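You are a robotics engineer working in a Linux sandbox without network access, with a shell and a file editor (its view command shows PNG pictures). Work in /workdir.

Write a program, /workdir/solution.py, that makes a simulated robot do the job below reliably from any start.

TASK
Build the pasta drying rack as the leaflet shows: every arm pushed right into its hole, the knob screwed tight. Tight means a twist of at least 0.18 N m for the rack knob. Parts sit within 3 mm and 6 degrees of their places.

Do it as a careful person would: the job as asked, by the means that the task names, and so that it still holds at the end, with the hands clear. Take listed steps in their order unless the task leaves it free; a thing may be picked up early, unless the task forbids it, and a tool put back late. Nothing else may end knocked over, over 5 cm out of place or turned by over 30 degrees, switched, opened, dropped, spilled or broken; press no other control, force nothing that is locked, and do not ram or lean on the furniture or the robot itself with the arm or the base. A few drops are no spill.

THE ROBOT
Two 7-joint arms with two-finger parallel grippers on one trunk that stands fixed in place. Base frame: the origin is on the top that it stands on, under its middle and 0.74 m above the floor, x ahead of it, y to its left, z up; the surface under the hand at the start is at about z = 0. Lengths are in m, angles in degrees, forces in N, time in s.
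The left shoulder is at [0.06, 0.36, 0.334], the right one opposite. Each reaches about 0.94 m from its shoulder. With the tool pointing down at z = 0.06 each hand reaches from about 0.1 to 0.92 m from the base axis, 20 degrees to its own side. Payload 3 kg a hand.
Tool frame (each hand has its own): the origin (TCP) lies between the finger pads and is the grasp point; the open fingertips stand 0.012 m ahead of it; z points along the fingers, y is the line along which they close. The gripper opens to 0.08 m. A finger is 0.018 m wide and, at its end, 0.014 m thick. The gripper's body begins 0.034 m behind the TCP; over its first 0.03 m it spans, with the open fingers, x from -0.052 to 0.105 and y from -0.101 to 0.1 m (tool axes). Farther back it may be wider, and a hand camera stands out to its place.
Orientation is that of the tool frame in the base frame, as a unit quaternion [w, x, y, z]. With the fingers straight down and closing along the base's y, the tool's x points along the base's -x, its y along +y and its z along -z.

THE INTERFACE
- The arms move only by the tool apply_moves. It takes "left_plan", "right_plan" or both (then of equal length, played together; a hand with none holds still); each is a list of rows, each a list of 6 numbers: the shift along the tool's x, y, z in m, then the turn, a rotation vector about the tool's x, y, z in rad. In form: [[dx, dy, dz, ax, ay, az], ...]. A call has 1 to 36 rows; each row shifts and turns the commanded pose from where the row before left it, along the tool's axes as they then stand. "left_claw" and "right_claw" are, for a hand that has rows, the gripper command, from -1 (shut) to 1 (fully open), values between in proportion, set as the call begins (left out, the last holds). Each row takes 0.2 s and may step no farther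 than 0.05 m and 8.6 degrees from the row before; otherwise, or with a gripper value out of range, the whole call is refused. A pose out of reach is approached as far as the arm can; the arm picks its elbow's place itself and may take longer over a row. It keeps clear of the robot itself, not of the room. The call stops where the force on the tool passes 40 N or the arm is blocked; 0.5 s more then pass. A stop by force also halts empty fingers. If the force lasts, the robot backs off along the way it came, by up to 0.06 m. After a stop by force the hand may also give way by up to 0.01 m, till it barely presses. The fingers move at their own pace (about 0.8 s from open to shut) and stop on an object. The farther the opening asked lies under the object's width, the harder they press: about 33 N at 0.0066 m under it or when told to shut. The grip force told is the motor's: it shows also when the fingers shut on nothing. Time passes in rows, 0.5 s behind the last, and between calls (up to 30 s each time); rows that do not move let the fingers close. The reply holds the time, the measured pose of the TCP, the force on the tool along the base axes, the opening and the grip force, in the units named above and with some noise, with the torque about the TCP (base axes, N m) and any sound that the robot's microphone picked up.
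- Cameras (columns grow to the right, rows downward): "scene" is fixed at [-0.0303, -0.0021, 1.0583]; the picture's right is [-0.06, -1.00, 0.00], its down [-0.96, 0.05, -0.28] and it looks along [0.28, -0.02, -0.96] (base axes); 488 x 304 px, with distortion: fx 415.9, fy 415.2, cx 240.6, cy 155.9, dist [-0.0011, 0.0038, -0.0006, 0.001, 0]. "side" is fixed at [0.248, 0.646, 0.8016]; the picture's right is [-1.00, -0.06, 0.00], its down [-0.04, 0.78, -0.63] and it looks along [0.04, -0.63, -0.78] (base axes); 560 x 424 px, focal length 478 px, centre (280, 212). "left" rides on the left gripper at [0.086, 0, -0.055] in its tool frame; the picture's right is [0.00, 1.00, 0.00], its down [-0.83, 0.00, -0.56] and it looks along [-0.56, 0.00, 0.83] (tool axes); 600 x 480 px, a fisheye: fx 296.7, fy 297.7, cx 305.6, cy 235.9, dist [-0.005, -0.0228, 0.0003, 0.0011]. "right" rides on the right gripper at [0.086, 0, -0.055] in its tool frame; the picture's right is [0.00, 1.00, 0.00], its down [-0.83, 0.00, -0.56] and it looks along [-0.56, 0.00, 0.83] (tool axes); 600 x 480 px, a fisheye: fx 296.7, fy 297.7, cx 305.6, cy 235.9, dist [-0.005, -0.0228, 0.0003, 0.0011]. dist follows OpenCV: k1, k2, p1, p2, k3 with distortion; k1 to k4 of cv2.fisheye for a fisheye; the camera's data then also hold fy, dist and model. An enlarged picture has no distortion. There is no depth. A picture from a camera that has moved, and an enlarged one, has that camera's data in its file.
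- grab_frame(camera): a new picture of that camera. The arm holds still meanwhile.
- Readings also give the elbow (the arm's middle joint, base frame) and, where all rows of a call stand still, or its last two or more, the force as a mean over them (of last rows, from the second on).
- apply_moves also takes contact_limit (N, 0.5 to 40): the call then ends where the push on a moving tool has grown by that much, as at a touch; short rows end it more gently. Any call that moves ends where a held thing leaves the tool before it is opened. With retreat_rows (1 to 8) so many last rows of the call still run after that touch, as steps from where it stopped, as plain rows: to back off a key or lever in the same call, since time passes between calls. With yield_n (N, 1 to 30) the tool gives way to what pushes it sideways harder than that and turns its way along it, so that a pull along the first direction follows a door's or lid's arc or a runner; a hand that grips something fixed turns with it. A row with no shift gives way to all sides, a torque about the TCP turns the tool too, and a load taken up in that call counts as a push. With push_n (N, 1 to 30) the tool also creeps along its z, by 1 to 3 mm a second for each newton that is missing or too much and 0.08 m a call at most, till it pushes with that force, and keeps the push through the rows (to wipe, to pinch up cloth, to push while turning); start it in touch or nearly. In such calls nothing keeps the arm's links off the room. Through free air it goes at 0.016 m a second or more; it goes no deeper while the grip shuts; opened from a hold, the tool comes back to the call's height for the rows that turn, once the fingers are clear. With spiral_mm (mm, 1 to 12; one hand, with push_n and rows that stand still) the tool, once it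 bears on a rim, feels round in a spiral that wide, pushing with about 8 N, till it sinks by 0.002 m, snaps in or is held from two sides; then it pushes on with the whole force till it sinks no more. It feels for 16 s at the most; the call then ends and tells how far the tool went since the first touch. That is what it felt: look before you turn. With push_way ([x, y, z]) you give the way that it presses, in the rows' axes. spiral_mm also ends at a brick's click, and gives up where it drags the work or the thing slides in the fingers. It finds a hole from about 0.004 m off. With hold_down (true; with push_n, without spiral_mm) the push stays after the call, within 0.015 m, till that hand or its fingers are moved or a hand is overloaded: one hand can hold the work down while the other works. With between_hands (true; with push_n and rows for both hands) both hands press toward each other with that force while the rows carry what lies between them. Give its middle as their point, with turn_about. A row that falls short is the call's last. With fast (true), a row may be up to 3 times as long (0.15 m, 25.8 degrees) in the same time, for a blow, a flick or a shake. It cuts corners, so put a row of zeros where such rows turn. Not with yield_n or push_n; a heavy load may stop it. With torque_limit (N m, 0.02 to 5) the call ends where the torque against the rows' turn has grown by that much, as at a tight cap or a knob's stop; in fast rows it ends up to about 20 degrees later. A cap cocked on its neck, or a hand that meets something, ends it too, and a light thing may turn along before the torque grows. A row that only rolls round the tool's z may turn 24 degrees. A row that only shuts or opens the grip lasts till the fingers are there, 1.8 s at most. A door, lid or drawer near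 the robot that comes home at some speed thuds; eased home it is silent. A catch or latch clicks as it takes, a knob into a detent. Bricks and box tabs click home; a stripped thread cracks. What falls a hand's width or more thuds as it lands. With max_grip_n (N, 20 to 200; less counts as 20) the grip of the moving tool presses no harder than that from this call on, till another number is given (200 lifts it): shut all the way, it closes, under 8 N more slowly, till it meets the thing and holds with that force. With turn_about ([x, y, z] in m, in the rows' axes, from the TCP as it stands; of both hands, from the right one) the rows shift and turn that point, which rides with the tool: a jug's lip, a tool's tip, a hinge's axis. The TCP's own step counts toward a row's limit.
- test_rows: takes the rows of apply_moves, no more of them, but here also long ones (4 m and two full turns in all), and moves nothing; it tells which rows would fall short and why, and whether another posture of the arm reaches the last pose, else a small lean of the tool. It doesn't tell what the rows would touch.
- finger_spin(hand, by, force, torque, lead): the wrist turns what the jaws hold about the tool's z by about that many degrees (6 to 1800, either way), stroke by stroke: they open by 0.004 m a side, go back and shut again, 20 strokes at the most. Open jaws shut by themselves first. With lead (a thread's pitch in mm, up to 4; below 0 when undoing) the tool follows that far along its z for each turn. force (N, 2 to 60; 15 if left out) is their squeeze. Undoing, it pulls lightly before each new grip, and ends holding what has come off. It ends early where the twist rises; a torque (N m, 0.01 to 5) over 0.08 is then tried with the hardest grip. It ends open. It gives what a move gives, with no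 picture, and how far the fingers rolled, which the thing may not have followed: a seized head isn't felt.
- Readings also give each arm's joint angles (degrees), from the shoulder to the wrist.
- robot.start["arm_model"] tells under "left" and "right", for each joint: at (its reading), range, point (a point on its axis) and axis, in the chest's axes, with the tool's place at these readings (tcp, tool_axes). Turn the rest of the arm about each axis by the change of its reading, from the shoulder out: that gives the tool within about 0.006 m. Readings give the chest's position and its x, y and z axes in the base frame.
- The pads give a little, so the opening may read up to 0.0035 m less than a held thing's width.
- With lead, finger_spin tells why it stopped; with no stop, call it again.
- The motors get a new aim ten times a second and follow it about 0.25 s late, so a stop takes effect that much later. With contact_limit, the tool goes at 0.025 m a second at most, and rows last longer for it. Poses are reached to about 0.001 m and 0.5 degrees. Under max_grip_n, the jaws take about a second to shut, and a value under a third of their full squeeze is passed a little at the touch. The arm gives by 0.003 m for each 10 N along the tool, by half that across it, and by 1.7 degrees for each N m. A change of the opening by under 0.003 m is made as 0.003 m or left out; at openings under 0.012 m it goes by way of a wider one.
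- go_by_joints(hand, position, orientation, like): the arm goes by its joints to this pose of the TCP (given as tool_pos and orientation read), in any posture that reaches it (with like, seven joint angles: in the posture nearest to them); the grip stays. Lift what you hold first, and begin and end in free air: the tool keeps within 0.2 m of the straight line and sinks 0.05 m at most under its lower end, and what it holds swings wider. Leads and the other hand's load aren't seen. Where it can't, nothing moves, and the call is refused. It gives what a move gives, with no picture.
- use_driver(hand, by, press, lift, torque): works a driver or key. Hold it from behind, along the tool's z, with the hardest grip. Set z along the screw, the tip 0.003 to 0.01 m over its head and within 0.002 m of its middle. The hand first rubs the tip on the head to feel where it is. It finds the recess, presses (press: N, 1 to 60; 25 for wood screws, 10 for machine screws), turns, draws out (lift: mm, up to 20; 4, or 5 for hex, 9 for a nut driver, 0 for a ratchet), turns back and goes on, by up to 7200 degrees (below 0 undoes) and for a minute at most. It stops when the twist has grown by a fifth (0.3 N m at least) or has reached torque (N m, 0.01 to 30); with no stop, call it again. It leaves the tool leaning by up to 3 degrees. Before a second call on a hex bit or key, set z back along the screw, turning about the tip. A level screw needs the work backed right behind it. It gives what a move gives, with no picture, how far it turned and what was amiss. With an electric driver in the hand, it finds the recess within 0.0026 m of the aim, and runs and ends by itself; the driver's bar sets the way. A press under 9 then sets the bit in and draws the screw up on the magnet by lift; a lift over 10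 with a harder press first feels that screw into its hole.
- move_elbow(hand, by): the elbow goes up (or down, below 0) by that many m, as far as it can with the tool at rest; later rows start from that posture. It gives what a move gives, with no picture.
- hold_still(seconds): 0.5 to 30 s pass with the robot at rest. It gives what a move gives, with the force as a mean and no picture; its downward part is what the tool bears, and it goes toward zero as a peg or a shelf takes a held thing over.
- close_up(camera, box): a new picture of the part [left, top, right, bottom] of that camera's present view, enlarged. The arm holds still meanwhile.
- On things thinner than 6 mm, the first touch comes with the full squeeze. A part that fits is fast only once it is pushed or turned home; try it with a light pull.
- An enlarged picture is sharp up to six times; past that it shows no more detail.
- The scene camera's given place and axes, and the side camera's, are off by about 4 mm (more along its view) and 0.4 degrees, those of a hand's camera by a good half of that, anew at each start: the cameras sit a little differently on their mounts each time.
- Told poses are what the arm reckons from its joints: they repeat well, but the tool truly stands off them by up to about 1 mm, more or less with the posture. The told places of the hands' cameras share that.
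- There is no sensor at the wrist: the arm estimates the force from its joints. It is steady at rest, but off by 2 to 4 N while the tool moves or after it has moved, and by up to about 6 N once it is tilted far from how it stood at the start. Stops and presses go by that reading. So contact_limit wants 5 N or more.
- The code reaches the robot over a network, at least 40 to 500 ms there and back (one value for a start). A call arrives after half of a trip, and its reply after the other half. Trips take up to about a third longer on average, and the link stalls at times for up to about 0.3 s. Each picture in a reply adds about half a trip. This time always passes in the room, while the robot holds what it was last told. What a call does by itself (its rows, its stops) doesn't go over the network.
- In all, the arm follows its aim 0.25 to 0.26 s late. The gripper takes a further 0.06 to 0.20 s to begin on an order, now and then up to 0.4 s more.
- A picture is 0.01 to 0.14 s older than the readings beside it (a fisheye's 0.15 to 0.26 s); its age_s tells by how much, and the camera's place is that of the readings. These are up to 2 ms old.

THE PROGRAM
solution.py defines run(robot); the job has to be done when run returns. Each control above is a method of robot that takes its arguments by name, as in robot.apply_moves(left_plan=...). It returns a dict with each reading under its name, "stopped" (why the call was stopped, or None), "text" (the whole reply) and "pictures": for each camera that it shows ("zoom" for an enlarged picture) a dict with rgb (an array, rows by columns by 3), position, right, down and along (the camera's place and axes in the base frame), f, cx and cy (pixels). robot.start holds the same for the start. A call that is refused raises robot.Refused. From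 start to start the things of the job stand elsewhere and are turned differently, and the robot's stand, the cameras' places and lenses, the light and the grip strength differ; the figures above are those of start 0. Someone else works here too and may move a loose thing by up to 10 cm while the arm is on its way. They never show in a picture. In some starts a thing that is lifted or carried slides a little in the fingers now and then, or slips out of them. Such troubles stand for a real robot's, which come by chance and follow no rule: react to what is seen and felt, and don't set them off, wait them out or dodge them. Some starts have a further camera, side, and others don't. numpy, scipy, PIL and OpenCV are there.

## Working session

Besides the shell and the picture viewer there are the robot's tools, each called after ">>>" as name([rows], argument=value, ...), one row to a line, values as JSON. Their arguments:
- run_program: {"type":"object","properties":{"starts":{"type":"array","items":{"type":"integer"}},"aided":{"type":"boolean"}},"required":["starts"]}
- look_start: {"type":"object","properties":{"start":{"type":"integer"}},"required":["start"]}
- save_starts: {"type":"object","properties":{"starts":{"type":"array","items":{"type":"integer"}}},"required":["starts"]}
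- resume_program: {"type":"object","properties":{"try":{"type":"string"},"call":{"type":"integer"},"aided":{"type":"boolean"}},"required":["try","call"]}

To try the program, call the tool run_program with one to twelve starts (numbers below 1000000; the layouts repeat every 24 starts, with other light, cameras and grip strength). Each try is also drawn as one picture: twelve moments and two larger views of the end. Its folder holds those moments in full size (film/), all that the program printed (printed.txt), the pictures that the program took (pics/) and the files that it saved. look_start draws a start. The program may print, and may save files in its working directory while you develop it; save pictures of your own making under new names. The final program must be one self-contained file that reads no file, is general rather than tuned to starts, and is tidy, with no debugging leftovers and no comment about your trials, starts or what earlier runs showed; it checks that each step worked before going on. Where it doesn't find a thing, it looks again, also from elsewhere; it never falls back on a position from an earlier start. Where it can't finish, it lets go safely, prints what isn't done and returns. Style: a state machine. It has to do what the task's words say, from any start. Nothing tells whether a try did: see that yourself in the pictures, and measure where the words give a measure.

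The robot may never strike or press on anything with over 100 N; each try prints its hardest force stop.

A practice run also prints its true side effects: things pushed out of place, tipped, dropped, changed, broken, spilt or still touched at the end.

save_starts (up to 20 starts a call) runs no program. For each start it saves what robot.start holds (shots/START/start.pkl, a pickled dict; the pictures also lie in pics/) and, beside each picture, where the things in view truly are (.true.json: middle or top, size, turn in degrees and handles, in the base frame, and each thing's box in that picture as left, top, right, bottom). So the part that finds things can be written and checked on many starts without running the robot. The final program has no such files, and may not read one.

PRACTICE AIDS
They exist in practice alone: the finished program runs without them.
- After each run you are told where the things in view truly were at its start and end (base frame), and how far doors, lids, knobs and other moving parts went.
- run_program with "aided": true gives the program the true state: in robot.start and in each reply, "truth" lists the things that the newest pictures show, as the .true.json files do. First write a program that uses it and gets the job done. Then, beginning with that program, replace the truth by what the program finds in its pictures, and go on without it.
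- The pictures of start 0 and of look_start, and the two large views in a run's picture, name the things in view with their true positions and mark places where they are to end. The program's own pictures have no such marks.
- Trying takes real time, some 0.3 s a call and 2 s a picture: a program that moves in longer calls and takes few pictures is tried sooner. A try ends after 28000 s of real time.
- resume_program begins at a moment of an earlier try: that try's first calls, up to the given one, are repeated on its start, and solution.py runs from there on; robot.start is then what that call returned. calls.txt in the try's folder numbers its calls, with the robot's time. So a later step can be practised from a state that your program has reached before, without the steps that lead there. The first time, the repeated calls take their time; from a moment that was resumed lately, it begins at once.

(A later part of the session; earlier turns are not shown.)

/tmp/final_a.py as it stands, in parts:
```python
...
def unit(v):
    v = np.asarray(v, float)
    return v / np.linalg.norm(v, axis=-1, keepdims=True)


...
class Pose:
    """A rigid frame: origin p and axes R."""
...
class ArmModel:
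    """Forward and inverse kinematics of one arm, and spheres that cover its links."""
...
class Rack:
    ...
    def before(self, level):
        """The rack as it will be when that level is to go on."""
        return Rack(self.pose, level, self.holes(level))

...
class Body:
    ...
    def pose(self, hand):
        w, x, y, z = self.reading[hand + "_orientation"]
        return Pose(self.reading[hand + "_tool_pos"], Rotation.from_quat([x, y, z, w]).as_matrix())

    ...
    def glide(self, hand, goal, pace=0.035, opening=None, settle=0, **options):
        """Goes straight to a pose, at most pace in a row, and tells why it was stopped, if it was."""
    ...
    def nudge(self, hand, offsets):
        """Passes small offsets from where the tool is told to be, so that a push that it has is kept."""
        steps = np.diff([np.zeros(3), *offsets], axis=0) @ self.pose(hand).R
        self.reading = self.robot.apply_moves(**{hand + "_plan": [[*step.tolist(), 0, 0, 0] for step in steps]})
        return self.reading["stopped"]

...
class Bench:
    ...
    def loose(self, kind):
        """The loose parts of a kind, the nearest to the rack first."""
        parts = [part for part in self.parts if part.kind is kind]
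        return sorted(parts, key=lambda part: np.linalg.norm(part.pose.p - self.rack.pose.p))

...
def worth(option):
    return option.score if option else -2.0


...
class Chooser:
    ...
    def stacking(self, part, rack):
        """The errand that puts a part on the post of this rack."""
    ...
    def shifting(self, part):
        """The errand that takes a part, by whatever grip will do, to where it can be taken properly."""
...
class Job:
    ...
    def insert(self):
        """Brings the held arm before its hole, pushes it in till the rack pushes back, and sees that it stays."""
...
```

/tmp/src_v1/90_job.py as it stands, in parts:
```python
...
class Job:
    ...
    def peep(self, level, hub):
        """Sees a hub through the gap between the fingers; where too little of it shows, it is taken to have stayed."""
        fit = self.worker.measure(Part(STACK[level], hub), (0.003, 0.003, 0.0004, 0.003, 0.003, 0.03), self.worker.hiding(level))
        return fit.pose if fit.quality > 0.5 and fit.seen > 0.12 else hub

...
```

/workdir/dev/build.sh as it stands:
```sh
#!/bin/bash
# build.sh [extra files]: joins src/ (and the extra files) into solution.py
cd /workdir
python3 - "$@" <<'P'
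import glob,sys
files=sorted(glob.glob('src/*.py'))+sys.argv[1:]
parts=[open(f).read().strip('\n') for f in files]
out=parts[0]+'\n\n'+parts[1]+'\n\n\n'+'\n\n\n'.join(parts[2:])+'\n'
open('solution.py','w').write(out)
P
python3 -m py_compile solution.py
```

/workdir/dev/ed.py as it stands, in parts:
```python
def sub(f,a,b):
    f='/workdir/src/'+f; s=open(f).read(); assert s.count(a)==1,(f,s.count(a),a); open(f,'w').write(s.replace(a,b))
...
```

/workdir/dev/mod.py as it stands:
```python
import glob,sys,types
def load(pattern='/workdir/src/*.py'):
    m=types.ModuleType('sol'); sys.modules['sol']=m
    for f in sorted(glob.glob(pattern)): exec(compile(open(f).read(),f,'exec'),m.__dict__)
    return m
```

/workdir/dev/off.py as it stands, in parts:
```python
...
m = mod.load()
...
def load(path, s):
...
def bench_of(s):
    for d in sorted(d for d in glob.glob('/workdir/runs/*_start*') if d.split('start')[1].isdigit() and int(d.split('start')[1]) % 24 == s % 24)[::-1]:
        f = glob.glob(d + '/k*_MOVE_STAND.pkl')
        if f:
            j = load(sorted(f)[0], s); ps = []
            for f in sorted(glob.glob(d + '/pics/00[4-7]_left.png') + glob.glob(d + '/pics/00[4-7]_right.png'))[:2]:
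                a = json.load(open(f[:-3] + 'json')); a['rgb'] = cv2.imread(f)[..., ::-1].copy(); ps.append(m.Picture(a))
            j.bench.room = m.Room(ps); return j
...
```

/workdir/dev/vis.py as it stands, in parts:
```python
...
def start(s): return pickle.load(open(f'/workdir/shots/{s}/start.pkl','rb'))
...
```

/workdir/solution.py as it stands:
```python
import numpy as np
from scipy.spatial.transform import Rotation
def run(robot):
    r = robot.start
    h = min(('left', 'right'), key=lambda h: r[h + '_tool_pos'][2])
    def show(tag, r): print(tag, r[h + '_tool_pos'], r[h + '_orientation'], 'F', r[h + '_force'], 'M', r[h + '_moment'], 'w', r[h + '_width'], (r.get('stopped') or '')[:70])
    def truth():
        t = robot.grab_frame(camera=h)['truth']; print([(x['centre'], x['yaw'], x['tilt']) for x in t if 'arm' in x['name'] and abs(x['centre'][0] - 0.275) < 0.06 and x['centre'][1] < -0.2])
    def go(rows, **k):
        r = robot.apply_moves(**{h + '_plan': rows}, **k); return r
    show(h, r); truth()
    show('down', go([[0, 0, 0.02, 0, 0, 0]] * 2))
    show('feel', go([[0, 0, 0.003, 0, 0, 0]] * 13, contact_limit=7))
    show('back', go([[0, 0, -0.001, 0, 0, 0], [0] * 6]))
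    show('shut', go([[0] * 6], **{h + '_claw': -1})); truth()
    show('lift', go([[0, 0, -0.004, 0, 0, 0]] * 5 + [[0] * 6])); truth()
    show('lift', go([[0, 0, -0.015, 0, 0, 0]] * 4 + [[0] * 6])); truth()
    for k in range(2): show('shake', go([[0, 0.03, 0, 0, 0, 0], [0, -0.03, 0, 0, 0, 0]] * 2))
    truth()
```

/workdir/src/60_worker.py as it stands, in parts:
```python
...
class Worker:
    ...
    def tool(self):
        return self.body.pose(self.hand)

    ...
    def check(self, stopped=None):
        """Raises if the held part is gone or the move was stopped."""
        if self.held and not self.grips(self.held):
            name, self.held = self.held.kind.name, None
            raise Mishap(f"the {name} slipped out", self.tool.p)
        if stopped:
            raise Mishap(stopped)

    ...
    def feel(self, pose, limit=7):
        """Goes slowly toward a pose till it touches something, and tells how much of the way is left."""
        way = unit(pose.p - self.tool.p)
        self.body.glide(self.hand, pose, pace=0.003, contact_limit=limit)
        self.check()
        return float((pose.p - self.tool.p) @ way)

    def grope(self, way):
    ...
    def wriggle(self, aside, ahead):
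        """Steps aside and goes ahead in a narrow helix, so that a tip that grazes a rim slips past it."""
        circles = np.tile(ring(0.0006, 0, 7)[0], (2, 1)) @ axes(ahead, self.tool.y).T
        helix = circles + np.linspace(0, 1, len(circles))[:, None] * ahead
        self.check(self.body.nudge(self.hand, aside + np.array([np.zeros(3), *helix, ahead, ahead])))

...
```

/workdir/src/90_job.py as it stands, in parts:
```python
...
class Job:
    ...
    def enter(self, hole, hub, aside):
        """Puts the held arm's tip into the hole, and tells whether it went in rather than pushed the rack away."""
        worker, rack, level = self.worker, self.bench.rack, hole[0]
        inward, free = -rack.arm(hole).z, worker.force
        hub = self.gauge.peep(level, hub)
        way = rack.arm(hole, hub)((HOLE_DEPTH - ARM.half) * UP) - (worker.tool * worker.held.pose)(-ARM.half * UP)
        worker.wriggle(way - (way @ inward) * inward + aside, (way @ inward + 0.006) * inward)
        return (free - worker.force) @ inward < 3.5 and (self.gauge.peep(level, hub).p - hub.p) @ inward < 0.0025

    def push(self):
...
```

```bash
cd /workdir && grep -E '^(68[4-9]|69[0-9]|70[0-2]) ' runs/050_start80/moves.txt | cut -c1-330; grep -E '^(68[4-9]) ' runs/050_start80/calls.txt | cut -c1-300; sed -n 410,425p runs/050_start80/log.txt | cut -c1-200
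```

```text
684 1067.9 apply l 3 [512.9, 367.4, 89.2] [0.004, -0.496, 0.868, 0.003] F [-0.1, -1.2, -3.1] M [0.11, 0.02, -0.01] w 0.0281 q [-53.3, 19.8, 47.0, 144.5, -36.1, 25.8, 84.6] 
686 1069.2 apply l 2 [512.3, 368.2, 46.2] [0.014, -0.493, 0.87, 0.008] F [2.1, -0.6, -0.9] M [-0.07, 0.29, -0.05] w 0.0281 q [-43.5, 26.1, 35.2, 142.1, -48.2, 21.7, 93.7] 
687 1072.2 apply l 12 [512.8, 368.9, 13.0] [0.013, -0.497, 0.868, 0.006] F [1.1, -1.7, 1.5] M [-0.03, 0.35, -0.2] w 0.0276 q [-38.9, 31.6, 29.2, 139.2, -55.9, 19.5, 100.1] 
688 1073.1 apply l 1 [512.7, 369.1, 13.0] [0.013, -0.5, 0.866, 0.007] F [0.7, 0.1, -0.2] M [-0.22, 0.2, -0.11] w 0.0214 q [-38.9, 31.6, 29.2, 139.2, -55.7, 19.5, 100.3] stopped in row 1 (left hand): the force on the tool passed its limit at 40 N (the readings are from after the stop); the commanded pose is now the measured one
689 1073.9 apply l 1 [512.9, 369.1, 13.0] [0.013, -0.5, 0.866, 0.007] F [0.0, 1.0, -0.4] M [-0.25, 0.07, -0.06] w 0.0283 q [-38.9, 31.6, 29.2, 139.2, -55.8, 19.5, 100.3] 
690 1075.5 apply l 5 [512.3, 367.9, 86.3] [0.014, -0.496, 0.868, 0.007] F [0.2, -1.6, -3.2] M [0.17, 0.13, -0.29] w 0.0283 q [-50.2, 19.3, 43.9, 144.8, -37.6, 24.4, 86.2] 
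691 1078.7 go_by l 0 [514.6, 379.0, 211.3] [-0.001, 0.331, 0.925, 0.186] F [2.2, -1.7, -1.3] M [0.13, 0.17, -0.11] w 0.0283 q [-24.6, -7.1, 26.3, 147.8, -30.4, 35.7, -13.2] 
692 1081.9 go_by l 0 [477.6, 332.5, 370.4] [-0.095, 0.896, 0.369, 0.228] F [2.6, -0.9, 0.0] M [0.01, 0.36, 0.01] w 0.0283 q [-1.3, -33.5, 11.3, 150.9, -22.9, 47.0, -112.7] 
693 1083.1 apply l 3 [477.4, 334.1, 369.3] [-0.096, 0.894, 0.373, 0.228] F [3.0, -0.5, -0.9] M [-0.03, 0.27, 0.19] w 0.0283 q [-1.6, -33.4, 11.4, 150.9, -23.0, 47.1, -112.2] 
695 1089.1 go_by l 0 [514.0, 370.4, 87.5] [0.001, 0.867, 0.498, 0.0] F [0.8, -2.4, -2.1] M [0.19, 0.22, -0.18] w 0.0283 q [-50.7, 19.4, 44.2, 144.4, -32.7, 25.0, -98.3] 
696 1090.3 apply l 3 [513.1, 371.0, 87.3] [0.001, 0.868, 0.497, 0.0] F [1.0, -0.9, -1.8] M [-0.04, 0.41, -0.13] w 0.0283 q [-50.8, 19.3, 44.2, 144.5, -32.7, 24.9, -98.5] 
698 1091.7 apply l 2 [513.1, 370.4, 47.1] [-0.001, 0.866, 0.499, -0.003] F [0.4, -1.8, -3.1] M [0.13, 0.14, -0.1] w 0.0283 q [-43.3, 25.9, 35.0, 142.0, -42.0, 22.0, -91.2] 
699 1095.1 apply l 12 [513.1, 369.5, 13.0] [-0.001, 0.866, 0.499, -0.002] F [1.9, -0.3, -0.8] M [-0.09, 0.38, -0.08] w 0.0283 q [-37.6, 31.2, 28.1, 139.5, -48.7, 18.9, -86.0] stopped in row 12 (left hand): the force on the tool changed by as much as was asked; the commanded pose now lies on the row's line, as far along as the to
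700 1096.3 apply l 1 [513.1, 369.5, 12.9] [-0.001, 0.866, 0.499, -0.002] F [1.7, -0.2, -1.4] M [-0.12, 0.39, -0.09] w 0.011 q [-37.6, 31.2, 28.1, 139.5, -48.7, 18.9, -86.0] 
701 1098.3 apply l 7 [512.3, 370.7, 86.7] [0.005, 0.866, 0.499, -0.005] F [0.6, -1.3, -0.8] M [0.05, 0.11, -0.05] w 0.011 q [-51.2, 19.5, 44.5, 144.6, -31.7, 24.9, -99.2] 
684 1067.9 s apply_moves
685 1068.0 s close_up
686 1069.2 s apply_moves
687 1072.2 s apply_moves
688 1073.1 s apply_moves
689 1073.9 s apply_moves
 1580 1083.1 c694 SEARCH -> CHOOSE kno(0.497,-0.465,17,q0.00) arm(0.514,0.371,5,q1.19)
 1581 1083.1 c694 CHOOSE -> PICK arm [513.7, 370.9, 4.8] left INSERT (4, 1) score 0.51 q[-52.0, 20.0, 45.0, 144.0, -34.0, 25.0, -98.0]
 1588 1090.3 c696   at left 0.27 [513.1, 371.0, 87.3] dq 1.0
 1589 1090.3 c697   fit lying q0.78 s1.00 p[512.7, 370.0, 5.0] d[0.2, -0.3, -1.2] [-0.0, -0.3, -0.0] yaw59.8 
 1595 1091.7 c699 STOP apply_moves stopped in row 12 (left hand): the force on the tool changed by as much as was asked
 1595 1095.1 c699   feel left 0.5 F [1.9, -0.3, -0.8] off [-0.3, 0.6, -0.5]
 1597 1096.3 c700   shut 0.011
 1600 1098.3 c702   fit grip q0.88 s0.91 p[512.1, 370.9, 79.8] d[-0.1, 0.3, -1.0] [0.0, 0.4, 0.1] yaw96.2 
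 1600 1098.3 c702 PICK -> INSERT 
 1610 1105.2 c705   at left 0.66 [270.2, 7.8, 392.3] dq 1.0
 1611 1105.2 c706   fit hub q0.77 s0.91 p[285.4, -113.1, 259.5] d[-2.1, 0.5, 0.3] [0.3, 0.5, -1.1] yaw-24.2 
 1614 1106.9 c708   fit grip q0.84 s0.91 p[220.7, -25.5, 299.0] d[0.2, 0.1, 0.9] [0.0, -0.1, 0.1] yaw-37.3 
 1619 1109.4 c711   fit peep q0.73 s0.38 p[285.8, -113.5, 259.4] d[0.6, -0.2, -0.1] [-0.0, -0.0, -0.1] yaw-24.3 
 1628 1113.7 c713   fit peep q0.83 s0.43 p[285.9, -113.3, 259.2] d[-0.0, 0.3, -0.1] [0.0, -0.0, -0.2] yaw-24.5 
 1628 1113.7 c713   enter True F [1.2, -0.9, -1.2]
 1640 1117.8 c716   pressed [-2.7, 3.1, 1.4] 0.4
```

```bash
cd /workdir && cp -r src /tmp/src_049 && cat dev/ed.py dev/off.py && ./py - <<'P'
from ed import *
sub('90_job.py', '''        worker, rack, level = self.worker, self.bench.rack, hole[0]
        inward, free = -rack.arm(hole).z, worker.force
        hub = self.gauge.peep(level, hub)
        way = rack.arm(hole, hub)((HOLE_DEPTH - ARM.half) * UP) - (worker.tool * worker.held.pose)(-ARM.half * UP)
        worker.wriggle(way - (way @ inward) * inward + aside, (way @ inward + 0.006) * inward)
        return (free - worker.force) @ inward < 3.5 and (self.gauge.peep(level, hub).p - hub.p) @ inward < 0.0025
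''', '''        worker, gauge = self.worker, self.gauge
        inward, free = -self.bench.rack.arm(hole).z, worker.force
        hub = gauge.peep(hole[0], hub)
        way = self.to_mouth(hole, hub)
        worker.wriggle(way - (way @ inward) * inward + aside, (way @ inward + 0.006) * inward)
        return (free - worker.force) @ inward < 3.5 and self.to_mouth(hole, gauge.peep(hole[0], hub)) @ inward < -0.003

    def to_mouth(self, hole, hub):
        """The way from the held arm's tip to the mouth of the hole, with its hub at this pose."""
        tip = (self.worker.tool * self.worker.held.pose)(-ARM.half * UP)
        return self.bench.rack.arm(hole, hub)((HOLE_DEPTH - ARM.half) * UP) - tip
''')
sub('60_worker.py', '''        """Goes slowly toward a pose till it touches something, and tells how much of the way is left."""
        way = unit(pose.p - self.tool.p)
        self.body.glide(self.hand, pose, pace=0.003, contact_limit=limit)
        self.check()
        return float((pose.p - self.tool.p) @ way)
''', '''        """Goes slowly toward a pose till it touches something, stops pressing, and tells how much way is left."""
        way = unit(pose.p - self.tool.p)
        stopped = self.body.glide(self.hand, pose, pace=0.003, contact_limit=limit)
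        left = float((pose.p - self.tool.p) @ way)
        if left > 0.001 and not stopped:
            self.body.nudge(self.hand, [-left * way])
        self.check()
        return left
''')
P
grep -h 'feel left' runs/04[45]_start*/log.txt runs/050_start*/log.txt -B1 | awk '/STOP/{s=1;next} /feel left/{ if(!s) print $6; s=0; next} {s=0}' | sort -n | awk '{a[NR]=$1} END{print NR; for(i=0;i<=20;i++) printf "%s ", a[int(1+(NR-1)*i/20)]; print ""; for(i=NR-15;i<=NR;i++) printf "%s ", a[i]}'
```

```text
def sub(f,a,b):
    f='/workdir/src/'+f; s=open(f).read(); assert s.count(a)==1,(f,s.count(a),a); open(f,'w').write(s.replace(a,b))
def cut(f,a,b,new):
    "replace from the start of a up to (not including) b"
    f='/workdir/src/'+f; s=open(f).read(); i=s.index(a); j=s.index(b,i) if b else len(s); open(f,'w').write(s[:i]+new+s[j:])
"""offline helpers: load a checkpoint without a robot"""
import mod, pickle, gzip, glob, numpy as np, types, truth
m = mod.load()
class Fake:
    class Refused(Exception): pass
def load(path, s):
    class U(pickle.Unpickler):
        def persistent_load(self, t): return m.State[t[1]] if t[0] == 'state' else Fake() if t[0] == 'robot' else None if t[0] == 'none' else getattr(m, t[1])
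        def find_class(self, module, name):
            return getattr(m, name) if hasattr(m, name) and not module.startswith(('numpy', 'collections', 'builtins')) else super().find_class(module, name)
    j = U(gzip.open(path, 'rb')).load()
    j.body.reading = dict(pickle.load(open(f'/workdir/shots/{s % 24}/start.pkl', 'rb')))
    st = j.body.reading; chest = m.Pose(st['chest position'], np.array(st['chest axes']).T)
    j.body.arms = {h: m.ArmModel(st['arm_model'][h], chest) for h in m.HANDS}
    for h in m.HANDS: j.body.reading[h + '_joint angles'] = np.degrees(m.PARKED)
    return j
def bench_of(s):
    for d in sorted(d for d in glob.glob('/workdir/runs/*_start*') if d.split('start')[1].isdigit() and int(d.split('start')[1]) % 24 == s % 24)[::-1]:
        f = glob.glob(d + '/k*_MOVE_STAND.pkl')
        if f:
            j = load(sorted(f)[0], s); ps = []
            for f in sorted(glob.glob(d + '/pics/00[4-7]_left.png') + glob.glob(d + '/pics/00[4-7]_right.png'))[:2]:
                a = json.load(open(f[:-3] + 'json')); a['rgb'] = cv2.imread(f)[..., ::-1].copy(); ps.append(m.Picture(a))
            j.bench.room = m.Room(ps); return j
def compare(j, s):
    T = truth.load(s % 24); out = []
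    for p in j.bench.parts:
        t = min(T, key=lambda t: np.linalg.norm(np.array(t['centre']) - p.pose.p))
        d = (p.pose.p - t['centre']) * 1000
        ok = all(w in t['name'] for w in p.kind.name.split())
        tilt = np.degrees(p.tilt) if p.kind is not m.ARM else 0
        if not ok or np.abs(d).max() > 4 or (p.kind is not m.ARM and abs(tilt - t['tilt']) > 7): out.append(f"{p.kind.name} {p.pose.p.round(3)} vs {t['name']} d{d.round(1)} tilt {tilt:.0f}/{t['tilt']} q{p.quality:.2f}")
    return out
import json, cv2
def picture(run, n, j, hand=None):
    d = json.load(open(f'/workdir/runs/{run}/pics/{n:03d}_zoom.json')); d['rgb'] = cv2.imread(f'/workdir/runs/{run}/pics/{n:03d}_zoom.png')[..., ::-1].copy()
    return m.Picture(d, j.body.correction[hand] if hand else None)
394
-1.7 -1.0 -0.8 -0.6 -0.5 -0.3 -0.2 -0.2 -0.1 -0.0 0.0 0.1 0.1 0.3 0.3 0.4 0.5 0.6 0.7 0.9 14.5 
1.0 1.0 1.1 1.1 1.1 1.2 1.2 1.2 1.3 1.3 1.3 1.4 1.7 1.7 14.5 14.5 
```

```bash
cd /workdir && dev/build.sh && cat > /tmp/t70.py <<'P'
import sys; sys.path.insert(0,'/workdir/dev')
from off import *
import time
j = bench_of(22); w, c, b = j.worker, j.chooser, j.bench
print('stand', b.rack.pose.p, 'room', b.room.front, b.room.right, b.room.left, b.room.leaflet.p)
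for p in b.parts: print(p.kind.name, p.pose.p.round(3), end='; ')
print()
here = b.rack.pose
for xy in [here.p[:2], (0.262, 0.004), (0.28, -0.02), (0.3, -0.05), (9, 9)]:
    b.rack.pose = m.Pose((*xy, 0), here.R); t = time.time(); out = []
    for p in b.parts:
        e = c.shifting(p); out.append(f'{p.kind.name[:3]}:{m.worth(e):.2f}')
    print(np.round(xy, 3), f'{time.time()-t:.1f}s', ' '.join(out))
P
./py /tmp/t70.py; grep -h 'MOVE_STAND\|SETBACK' runs/050_start70/log.txt | cut -c1-150; grep -m8 -A3 'SEARCH -> CHOOSE' runs/050_start70/log.txt | cut -c1-700 | head -5; grep -h 'fit stand' runs/050_start70/log.txt | cut -c1-120 | head -4
```

```text
stand [ 2.23916970e-01 -5.19952079e-02 -4.46290389e-05] room 0.7450000000000003 -0.6900000000000003 0.6200000000000002 [0.58439848 0.04132853 0.13381682]
spacer [ 0.39  -0.16   0.017]; arm [ 0.395 -0.232  0.022]; spacer [ 0.232 -0.293  0.02 ]; red hub [0.048 0.142 0.013]; green hub [0.229 0.147 0.022]; white hub [0.246 0.351 0.021]; arm [0.39  0.22  0.021]; arm [0.39  0.34  0.022]; arm [0.39  0.18  0.022]; arm [0.39  0.3   0.022]; arm [0.39  0.26  0.022]; arm [0.39  0.14  0.023]; knob [ 0.264 -0.422  0.021]; arm [ 0.404 -0.393  0.021]; arm [ 0.401 -0.354  0.023]; arm [ 0.398 -0.314  0.023]; arm [ 0.396 -0.273  0.022]; arm [ 0.405 -0.434  0.023]; 
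[ 0.224 -0.052] 4.9s spa:0.89 arm:0.79 spa:0.61 red:0.18 gre:0.52 whi:0.31 arm:0.53 arm:0.51 arm:0.68 arm:0.50 arm:0.83 arm:0.81 kno:0.19 arm:0.34 arm:0.81 arm:0.89 arm:0.82 arm:0.47
[0.262 0.004] 5.0s spa:0.92 arm:0.79 spa:0.61 red:-0.13 gre:0.91 whi:0.48 arm:0.78 arm:0.84 arm:0.68 arm:0.50 arm:0.83 arm:0.81 kno:0.13 arm:0.42 arm:0.83 arm:0.89 arm:0.82 arm:0.47
[ 0.28 -0.02] 5.2s spa:0.83 arm:0.79 spa:0.57 red:0.23 gre:0.52 whi:0.42 arm:0.78 arm:0.84 arm:0.68 arm:0.50 arm:0.83 arm:0.80 kno:0.13 arm:0.42 arm:0.82 arm:0.89 arm:0.82 arm:0.47
[ 0.3  -0.05] 5.3s spa:0.57 arm:0.79 spa:0.57 red:0.26 gre:0.52 whi:0.47 arm:0.78 arm:0.84 arm:0.67 arm:0.50 arm:0.83 arm:0.80 kno:0.13 arm:0.35 arm:0.81 arm:0.88 arm:0.82 arm:0.47
[9 9] 4.7s spa:0.92 arm:0.79 spa:0.63 red:-0.11 gre:0.52 whi:0.44 arm:0.54 arm:0.51 arm:0.68 arm:0.50 arm:0.50 arm:0.81 kno:0.31 arm:0.34 arm:0.83 arm:0.89 arm:0.82 arm:0.52
  137  100.8 c68 CHOOSE -> MOVE_STAND 
  174  129.5 c83 MOVE_STAND -> CHOOSE 
  137  100.8 c68 SEARCH -> CHOOSE spa(0.390,-0.160,17,q1.28) arm(0.395,-0.232,22,q1.23) spa(0.232,-0.293,20,q1.30) red(0.048,0.142,13,q1.35) gre(0.229,0.147,22,q1.37) whi(0.246,0.351,21,q1.06) arm(0.390,0.220,21,q1.38) arm(0.390,0.340,22,q1.26) arm(0.390,0.180,22,q1.36) arm(0.390,0.300,22,q1.28) arm(0.390,0.260,22,q1.19) arm(0.390,0.140,23,q1.34) kno(0.264,-0.422,21,q1.17) arm(0.404,-0.393,21,q1.19) arm(0.401,-0.354,23,q1.16) arm(0.398,-0.314,23,q1.18) arm(0.396,-0.273,22,q1.24) arm(0.405,-0.434,23,q1.04)
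  137  100.8 c68 CHOOSE -> MOVE_STAND 
  154  116.2 c71   at left 0.95 [224.3, -51.8, 336.7] dq 3.0
  157  116.2 c73   fit stand q0.82 s1.00 p[223.0, -53.5, 0.0] d[-1.0, -1.5, 0.1] [0.0, -0.0, -0.0] yaw-29.7 
   56   39.0 c38   fit stand q0.85 s1.00 p[224.0, -52.0, -0.0] d[-1.8, 0.9, -0.0] [0.0, -0.0, 0.0] yaw-29.7 
  157  116.2 c73   fit stand q0.82 s1.00 p[223.0, -53.5, 0.0] d[-1.0, -1.5, 0.1] [0.0, -0.0, -0.0] yaw-29.7 
  174  129.5 c83   fit stand q0.81 s1.00 p[256.6, -35.6, 0.0] d[1.2, -0.6, 0.0] [0.0, -0.0, 0.0] yaw-29.7 
  275  214.9 c136   fit stand q0.80 s1.00 p[257.5, -34.0, -0.0] d[1.1, 1.7, -0.1] [0.0, 0.0, 0.0] yaw-29.7 
```

```bash
cd /workdir && cat runs/049_start70/printed.txt; wc -l runs/049_start70/calls.txt; ls runs/049_start70; cat > /tmp/t70.py <<'P'
import sys; sys.path.insert(0,'/workdir/dev')
from off import *
import time
j = bench_of(22); w, c, b = j.worker, j.chooser, j.bench
here = b.rack.pose; red = b.loose(m.RED)[0]
for xy in [here.p[:2], (0.262, 0.004), (0.25, 0.01), (0.257, -0.035), (9, 9)]:
    b.rack.pose = m.Pose((*xy, 0), here.R); t = time.time(); out = []
    for k in range(8):
        e = c.shifting(red); out.append(f'{m.worth(e):.2f}' + (e.reach.hand[0] if e else ''))
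    print(np.round(xy, 3), f'{time.time()-t:.1f}s', ' '.join(out), '| later', [round(m.worth(c.stacking(red, b.rack.before(4))),2) for k in range(3)])
P
./py /tmp/t70.py
```

```text
Not done: 1 x red hub not fitted; 1 x knob not fitted; 4 x arm not fitted; the knob is not tight (the next red hub can't be reached).
643 runs/049_start70/calls.txt
calls.txt
film
film.png
pics
printed.txt
solution.py
[ 0.224 -0.052] 3.6s -0.24l -0.24l 0.22r 0.22r -0.24l 0.18r 0.21r -0.24l | later [np.float64(-0.61), np.float64(-0.61), np.float64(-0.61)]
[0.262 0.004] 3.1s -0.11r -0.13r 0.15r -0.11r -0.11r 0.23r -0.11r -0.11r | later [-2.0, -2.0, -2.0]
[0.25 0.01] 3.1s -0.11r -0.11r -0.11r -0.11r 0.22r -0.11r 0.18r 0.22r | later [-2.0, -2.0, -2.0]
[ 0.257 -0.035] 3.1s -0.11r 0.15r -0.13r -0.11r -0.11r 0.21r -0.11r 0.22r | later [np.float64(-0.38), np.float64(-0.38), np.float64(-0.38)]
[9 9] 3.1s 0.24r -0.11r 0.28r 0.22r 0.28r 0.28r -0.11r 0.15r | later [-2.0, -2.0, -2.0]
```

View /workdir/runs/049_start70/film.png

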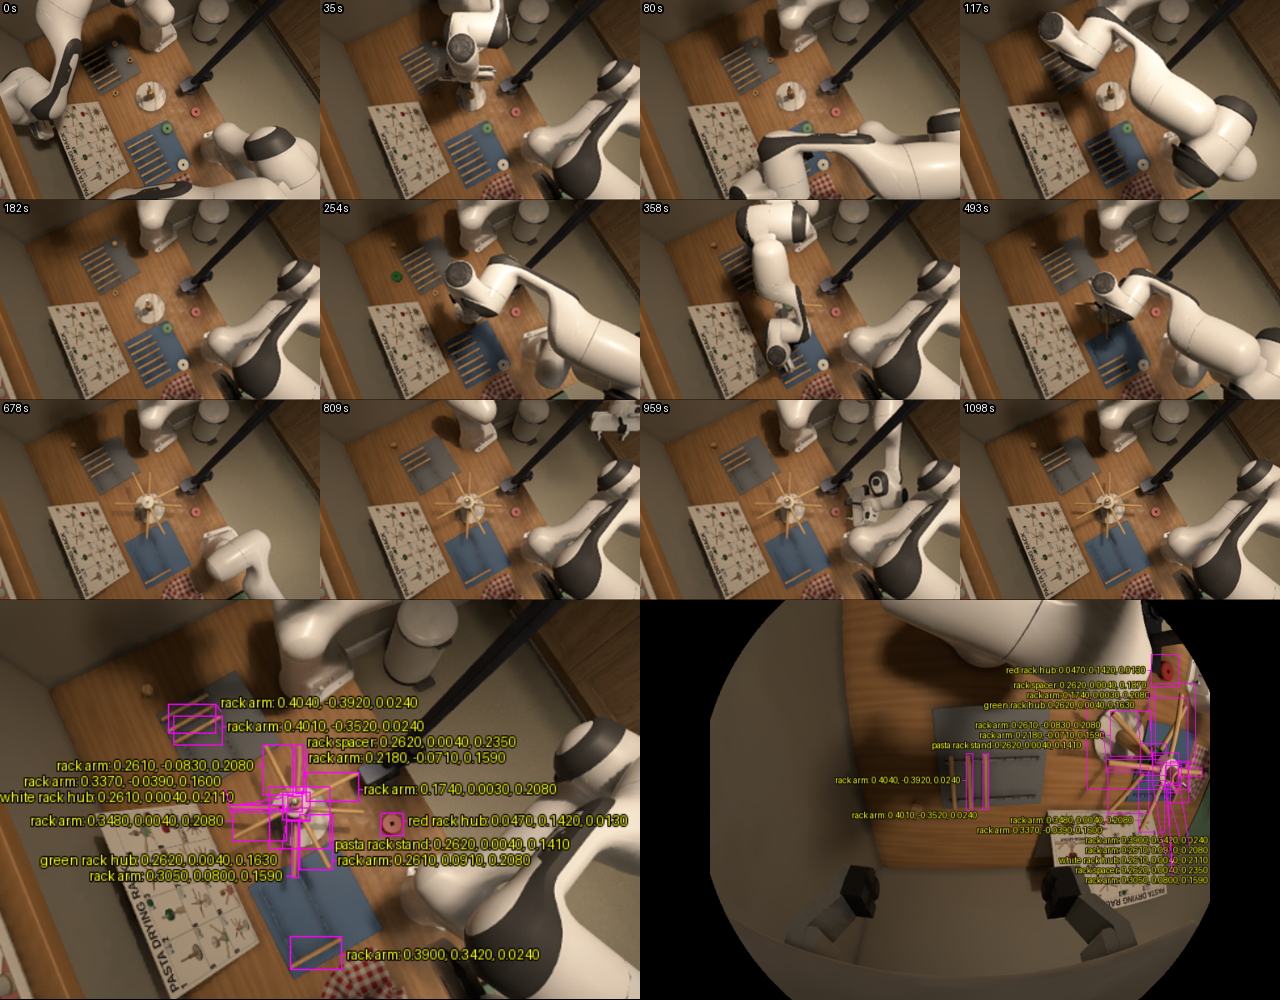

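```bash
cd /workdir && sed -n 60,135p runs/049_start70/calls.txt | awk '{printf "%s:%s:%s  ", $1,$2,substr($4,1,5)}'; ls runs/049_start70/pics | head -30; cat src/30_space.py
```

```text
60:87.5:apply  61:87.5:close  62:92.2:go_by  63:93.5:apply  64:93.5:close  65:99.3:go_by  66:102.1:go_by  67:103.2:apply  68:103.3:close  69:117.2:go_by  70:118.8:go_by  71:120.0:apply  72:120.0:close  73:120.1:close  74:121.3:apply  75:124.3:apply  76:125.2:apply  77:126.4:apply  78:127.9:apply  79:129.5:go_by  80:130.6:apply  81:130.7:close  82:146.3:go_by  83:147.9:go_by  84:149.1:apply  85:149.1:close  86:150.3:apply  87:153.2:apply  88:154.7:apply  89:156.8:apply  90:156.9:close  91:161.2:go_by  92:162.9:go_by  93:164.5:go_by  94:165.7:apply  95:166.6:apply  96:169.1:apply  97:170.3:apply  98:171.8:apply  99:171.9:close  100:177.3:go_by  101:179.4:go_by  102:181.6:go_by  103:183.3:go_by  104:185.1:go_by  105:186.3:go_by  106:187.4:apply  107:187.5:close  108:188.6:apply  109:191.6:apply  110:193.1:apply  111:195.0:apply  112:195.1:close  113:197.4:go_by  114:199.2:go_by  115:200.4:apply  116:201.3:apply  117:203.9:apply  118:204.8:apply  119:206.4:apply  120:206.5:close  121:209.0:go_by  122:211.2:go_by  123:213.2:go_by  124:214.1:go_by  125:215.3:apply  126:215.3:close  127:216.5:apply  128:219.4:apply  129:221.1:apply  130:223.0:apply  131:223.1:close  132:225.0:go_by  133:226.6:go_by  134:227.8:apply  135:227.8:close  000_left.json
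000_left.png
000_right.json
000_right.png
000_scene.json
000_scene.png
000_side.json
000_side.png
006_left.json
006_left.png
007_right.json
007_right.png
008_left.json
008_left.png
009_zoom.json
009_zoom.png
014_zoom.json
014_zoom.png
015_zoom.json
015_zoom.png
019_zoom.json
019_zoom.png
020_zoom.json
020_zoom.png
023_zoom.json
023_zoom.png
024_zoom.json
024_zoom.png
032_zoom.json
032_zoom.png
# ---------------------------------------------------------------- obstacles and paths


class Obstacles:
    """Solids to keep clear of: rods (capsules), upright drums, boxes and the far sides of planes."""

    def __init__(self, rods=(), drums=(), boxes=(), planes=()):
        self.rods, self.drums, self.boxes, self.planes = list(rods), list(drums), list(boxes), list(planes)

    def __add__(self, other):
        return Obstacles(self.rods + other.rods, self.drums + other.drums,
                         self.boxes + other.boxes, self.planes + other.planes)

    def distance(self, points):
        """Distance from each point to the nearest solid."""
        shape, points = points.shape[:-1], points.reshape(-1, 3)
        best = np.full(len(points), 1.0)
        if self.rods:
            start, end, radius = (np.array(column) for column in zip(*self.rods))
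            span = end - start
            length2 = (span ** 2).sum(1) + 1e-12
            ahead = points @ span.T - (start * span).sum(1)
            share = np.clip(ahead / length2, 0, 1)
            apart2 = (points ** 2).sum(1)[:, None] - 2 * points @ start.T + (start ** 2).sum(1)
            best = (np.sqrt(np.maximum(apart2 - 2 * share * ahead + share ** 2 * length2, 0)) - radius).min(1)
        for pose, radius, half in self.drums:
            local = (points - pose.p) @ pose.R
            excess = np.column_stack([np.hypot(*local.T[:2]) - radius, abs(local[:, 2]) - half])
            best = np.minimum(best, _outside(excess))
        for pose, half in self.boxes:
            best = np.minimum(best, _outside(abs((points - pose.p) @ pose.R) - half))
        for normal, level in self.planes:
            best = np.minimum(best, points @ normal - level)
        return best.reshape(shape)

    def blocks(self, points, eye):
        """Which of the points a solid hides from the eye."""
        left = np.linalg.norm(eye - points, axis=1)
        way = (eye - points) / left[:, None]
        gone, hidden = np.full(len(points), 0.002), np.zeros(len(points), bool)
        while (open_ := ~hidden & (gone < left - 0.012)).any():
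            gap = self.distance(points[open_] + way[open_] * gone[open_, None])
            hidden[open_] = gap < 0
            gone[open_] += np.maximum(gap, 0.003)
        return hidden


def _outside(excess):
    return np.linalg.norm(np.maximum(excess, 0), axis=1) + np.minimum(excess.max(1), 0)


# The robot's camera pole: its foot, its clamp, the pole and its head.
POLE = Obstacles(drums=[(Pose(0.03 * UP), 0.052, 0.03)], boxes=[(Pose(0.085 * UP), np.array([0.08, 0.03, 0.03]))],
                 rods=[(0.1 * UP, np.array([-0.16, 0, 0.8]), 0.021), ((-0.12, 0, 0.85), (-0.12, 0, 0.85), 0.09)])


def guarded(gap):
    """What a gap between two parts of the robot counts for: it stalls when they come within about 0.03 m."""
    return np.interp(gap, (0, 0.022, 0.032, 0.045, 1), (-0.018, LEAST_GAP, 0.005, 0.03, 1))


class Space:
    """Tells how freely one arm stands among the obstacles and the other arm, and finds joint paths through them."""

    LINK_MARGIN = 0.008

    def __init__(self, arm, obstacles, other, extra=np.zeros((0, 4))):
        self.arm, self.obstacles, self.other, self.extra = arm, obstacles, other, extra
        count = len(arm.link)
        link = np.concatenate([arm.link, np.full(len(arm.hand) + len(extra), 7)])
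        self.moving = link > 1
        self.margin = np.where(np.arange(len(link)) < count, self.LINK_MARGIN, 0.0)
        self.pairs = np.nonzero(((link[:, None] >= 5) & (link[None] <= 2))
                                | ((link[:, None] == 7) & (link[None] <= 4)))

    def clearance(self, q):
        """Least gap of each posture to the obstacles and to the robot itself."""
        centres, radii = self.arm.spheres(q, self.extra)
        outer = self.obstacles.distance(centres[:, self.moving]) - (radii + self.margin)[self.moving]
        other = self.other.distance(centres[:, self.moving]) - radii[self.moving]
        a, b = self.pairs
        own = np.linalg.norm(centres[:, a] - centres[:, b], axis=2) - radii[a] - radii[b]
        return np.minimum(outer.min(1), guarded(np.minimum(other.min(1), own.min(1))))

    def passable(self, a, b, gap):
        """Whether the straight joint move keeps the gap, or near its ends as much as they have."""
        count = int(np.abs(b - a) @ [0.6, 0.6, 0.5, 0.5, 0.3, 0.3, 0.12] / 0.012) + 2
        path = np.linspace(a, b, count)
        clear = self.clearance(path)
        travelled = 0.002 * np.arange(count)
        needed = np.minimum(gap, np.minimum(clear[0] + travelled, clear[-1] + travelled[::-1]) - 0.003)
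        return bool((clear >= needed).all())

    def route(self, start, goal, rng, gap, rounds=60):
        """Postures to pass on the way to the goal (the last of them), or None."""
        if self.passable(start, goal, gap):
            return [goal]
        trees = ([[start]], [[goal]])
        for branches in trees:
            end = branches[0][0]
            here = self.arm.forward(end)
            for height in (0.06, 0.14, max(0.2, SAFE_HEIGHT - here.p[2])):
                raised, reached = self.arm.solve(here.shifted(height * UP), branches[-1][-1])
                if not reached[0] or not self.passable(branches[-1][-1], raised[0], gap):
                    break
                branches.append(branches[-1] + [raised[0]])
        for k in range(rounds):
            branches, others = trees[k % 2], trees[1 - k % 2]
            for other in self._nearest(others, branches[-1][-1]):
                if self.passable(branches[-1][-1], other[-1], gap):
                    path = branches[-1] + other[::-1]
                    return self._shortened(path[::-1] if k % 2 else path, gap)
            self._branch_out(others, (start + goal) / 2 if k % 3 else self.arm.easy, rng, gap)
        return None

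    @staticmethod
    def _nearest(branches, q):
        return sorted(branches, key=lambda path: np.linalg.norm(path[-1] - q))[:2] + branches[-1:]

    def _branch_out(self, branches, middle, rng, gap):
        """Adds a path that ends in a free posture near the middle, or else in a freer one beside an end."""
        for centre, spread in ((middle, rng.uniform(0.2, 0.8)), (rng.choice([path[-1] for path in branches]), 0.12)):
            samples = np.clip(centre + spread * rng.normal(size=(24, 7)), self.arm.low + 0.1, self.arm.high - 0.1)
            sample = samples[np.argmax(self.clearance(samples))]
            for path in self._nearest(branches, sample):
                if self.clearance(sample)[0] > gap and self.passable(path[-1], sample, gap):
                    branches.append(path + [sample])
                    return

    def _shortened(self, path, gap):
        out, at = [], 0
        while at < len(path) - 1:
            at = next((k for k in range(len(path) - 1, at + 1, -1) if self.passable(path[at], path[k], gap)), at + 1)
            out.append(path[at])
        return out
```

>>> save_starts(starts=[70])

```text
shots/70: start.pkl, pics/000_scene.true.json, pics/000_right.true.json, pics/000_left.true.json, pics/000_side.true.json
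```

```bash
cd /workdir && cat > /tmp/t70.py <<'P'
import sys; sys.path.insert(0,'/workdir/dev')
from off import *
import time
j = bench_of(22); w, c, b = j.worker, j.chooser, j.bench
for s in (22, 70):
    st = pickle.load(open(f'/workdir/shots/{s}/start.pkl', 'rb')); print(s, st['chest position'], st['arm_model']['left']['joints'][0] if 'joints' in st['arm_model']['left'] else st['arm_model']['left'].keys())
chest = m.Pose(st['chest position'], np.array(st['chest axes']).T)
j.body.arms = {h: m.ArmModel(st['arm_model'][h], chest) for h in m.HANDS}
here = b.rack.pose; red = b.loose(m.RED)[0]; p0 = red.pose; print(p0.p, np.degrees(red.tilt))
for xy in [here.p[:2], (0.262, 0.004)]:
  for dz, tilt in ((0, (0,0,0)), (-0.002, (0,0,0)), (-0.004, (0,0,0)), (0.002, (0,0,0)), (0, (0.08,0,0)), (0, (-0.08,0,0)), (0, (0,0.08,0)), (0, (0,-0.08,0))):
    red.pose = m.Pose(p0.p + dz * m.UP, m.rot(np.array(tilt, float)))
    b.rack.pose = m.Pose((*xy, 0), here.R); t = time.time(); out = []
    for k in range(6):
        e = c.shifting(red); out.append(f'{m.worth(e):.2f}' + (e.reach.hand[0] if e else ''))
    print(np.round(xy, 3), dz, tilt, ' '.join(out))
P
./py /tmp/t70.py
```

```text
22 [0.0, 0.0001, 0.3339] dict_keys(['at', 'range', 'point', 'axis', 'slides', 'tcp', 'tool_axes'])
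70 [0.0001, -0.0001, 0.3339] dict_keys(['at', 'range', 'point', 'axis', 'slides', 'tcp', 'tool_axes'])
[0.04813106 0.14227918 0.01264376] 0.9264691678707402
[ 0.224 -0.052] 0 (0, 0, 0) -0.21l -0.21l -0.21l -0.21l -0.21l -0.21l
[ 0.224 -0.052] -0.002 (0, 0, 0) -0.21l 0.17r -0.21l 0.17r 0.19r -0.21l
[ 0.224 -0.052] -0.004 (0, 0, 0) -0.22l -0.22l -0.22l -0.22l -0.22l 0.16r
[ 0.224 -0.052] 0.002 (0, 0, 0) 0.18r -0.20l 0.20r 0.21r 0.21r -0.20l
[ 0.224 -0.052] 0 (0.08, 0, 0) 0.20r 0.23r 0.25r 0.23r 0.25r 0.24r
[ 0.224 -0.052] 0 (-0.08, 0, 0) 0.11r 0.11r 0.10r 0.11r 0.11r 0.11r
[ 0.224 -0.052] 0 (0, 0.08, 0) 0.28r 0.28r 0.28r 0.29r 0.30r 0.30r
[ 0.224 -0.052] 0 (0, -0.08, 0) -0.24r -0.24r -0.24r -0.24r -0.24r -0.24r
[0.262 0.004] 0 (0, 0, 0) -0.21l 0.20r -0.21l 0.19r 0.19r 0.16r
[0.262 0.004] -0.002 (0, 0, 0) -0.07r -0.08r -0.21l -0.21l -0.21l -0.21l
[0.262 0.004] -0.004 (0, 0, 0) -0.13r -0.11r -0.11r -0.11r -0.12r 0.15r
[0.262 0.004] 0.002 (0, 0, 0) 0.20r -0.20l 0.06r -0.20l 0.20r -0.20l
[0.262 0.004] 0 (0.08, 0, 0) 0.18r 0.13r 0.25r 0.19r 0.22r 0.22r
[0.262 0.004] 0 (-0.08, 0, 0) 0.11r 0.11r 0.10r 0.11r 0.11r 0.11r
[0.262 0.004] 0 (0, 0.08, 0) 0.29r 0.28r 0.28r 0.30r 0.28r 0.30r
[0.262 0.004] 0 (0, -0.08, 0) -0.24r -0.24r -0.24r -0.24r -0.24r -0.22r
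```

```bash
cd /workdir && cat dev/show.py; ls runs/049_start70/pics | grep png | awk '{printf "%s ", $1}' | cut -c1-900; ./py dev/show.py 049_start70 330 'pics/04[0-9]*.png' 'pics/05[0-9]*.png' 'pics/06[0-9]*.png' 'pics/07[0-9]*.png' 'pics/08[0-9]*.png' 'pics/09[0-9]*.png' 'pics/1[01][0-9]*.png'
```

```text
from fitvis import *
import sys,glob
d=sys.argv[1]; size=int(sys.argv[2]); ims=[];L=[]
for a in sys.argv[3:]:
    for f in sorted(glob.glob(f'/workdir/runs/{d}/{a}')):
        im=cv2.imread(f)[...,::-1]
        parts=[im[:,k:k+600] for k in range(0,im.shape[1],600)] if f.endswith('jpg') and '/f0' in f or '/f1' in f else [im]
        ims+=parts; L+=[f.split('/')[-1][:22]]*len(parts)
sheet(ims,min(len(ims),max(1,1500//size)),size=size,labels=L)
000_left.png 000_right.png 000_scene.png 000_side.png 006_left.png 007_right.png 008_left.png 009_zoom.png 014_zoom.png 015_zoom.png 019_zoom.png 020_zoom.png 023_zoom.png 024_zoom.png 032_zoom.png 033_zoom.png 037_zoom.png 038_zoom.png 041_zoom.png 042_zoom.png 043_zoom.png 045_zoom.png 048_zoom.png 052_zoom.png 056_zoom.png 060_zoom.png 066_zoom.png 070_zoom.png 074_zoom.png 078_zoom.png 083_zoom.png 088_zoom.png 089_zoom.png 098_zoom.png 103_zoom.png 109_zoom.png 120_zoom.png 129_zoom.png 135_zoom.png 144_zoom.png 151_zoom.png 156_zoom.png 161_zoom.png 162_zoom.png 163_left.png 164_zoom.png 171_zoom.png 178_zoom.png 179_zoom.png 182_zoom.png 183_zoom.png 187_zoom.png 188_zoom.png 194_zoom.png 195_zoom.png 199_zoom.png 200_zoom.png 203_zoom.png 204_zoom.png 205_zoom.png 206_zoom.png 209_zoom.png 210_zoom.png 211_zoom.png 212_zoom.png 216_zoom.png 221_zoom.png 224_zoom.png 225_zoom.png 
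```

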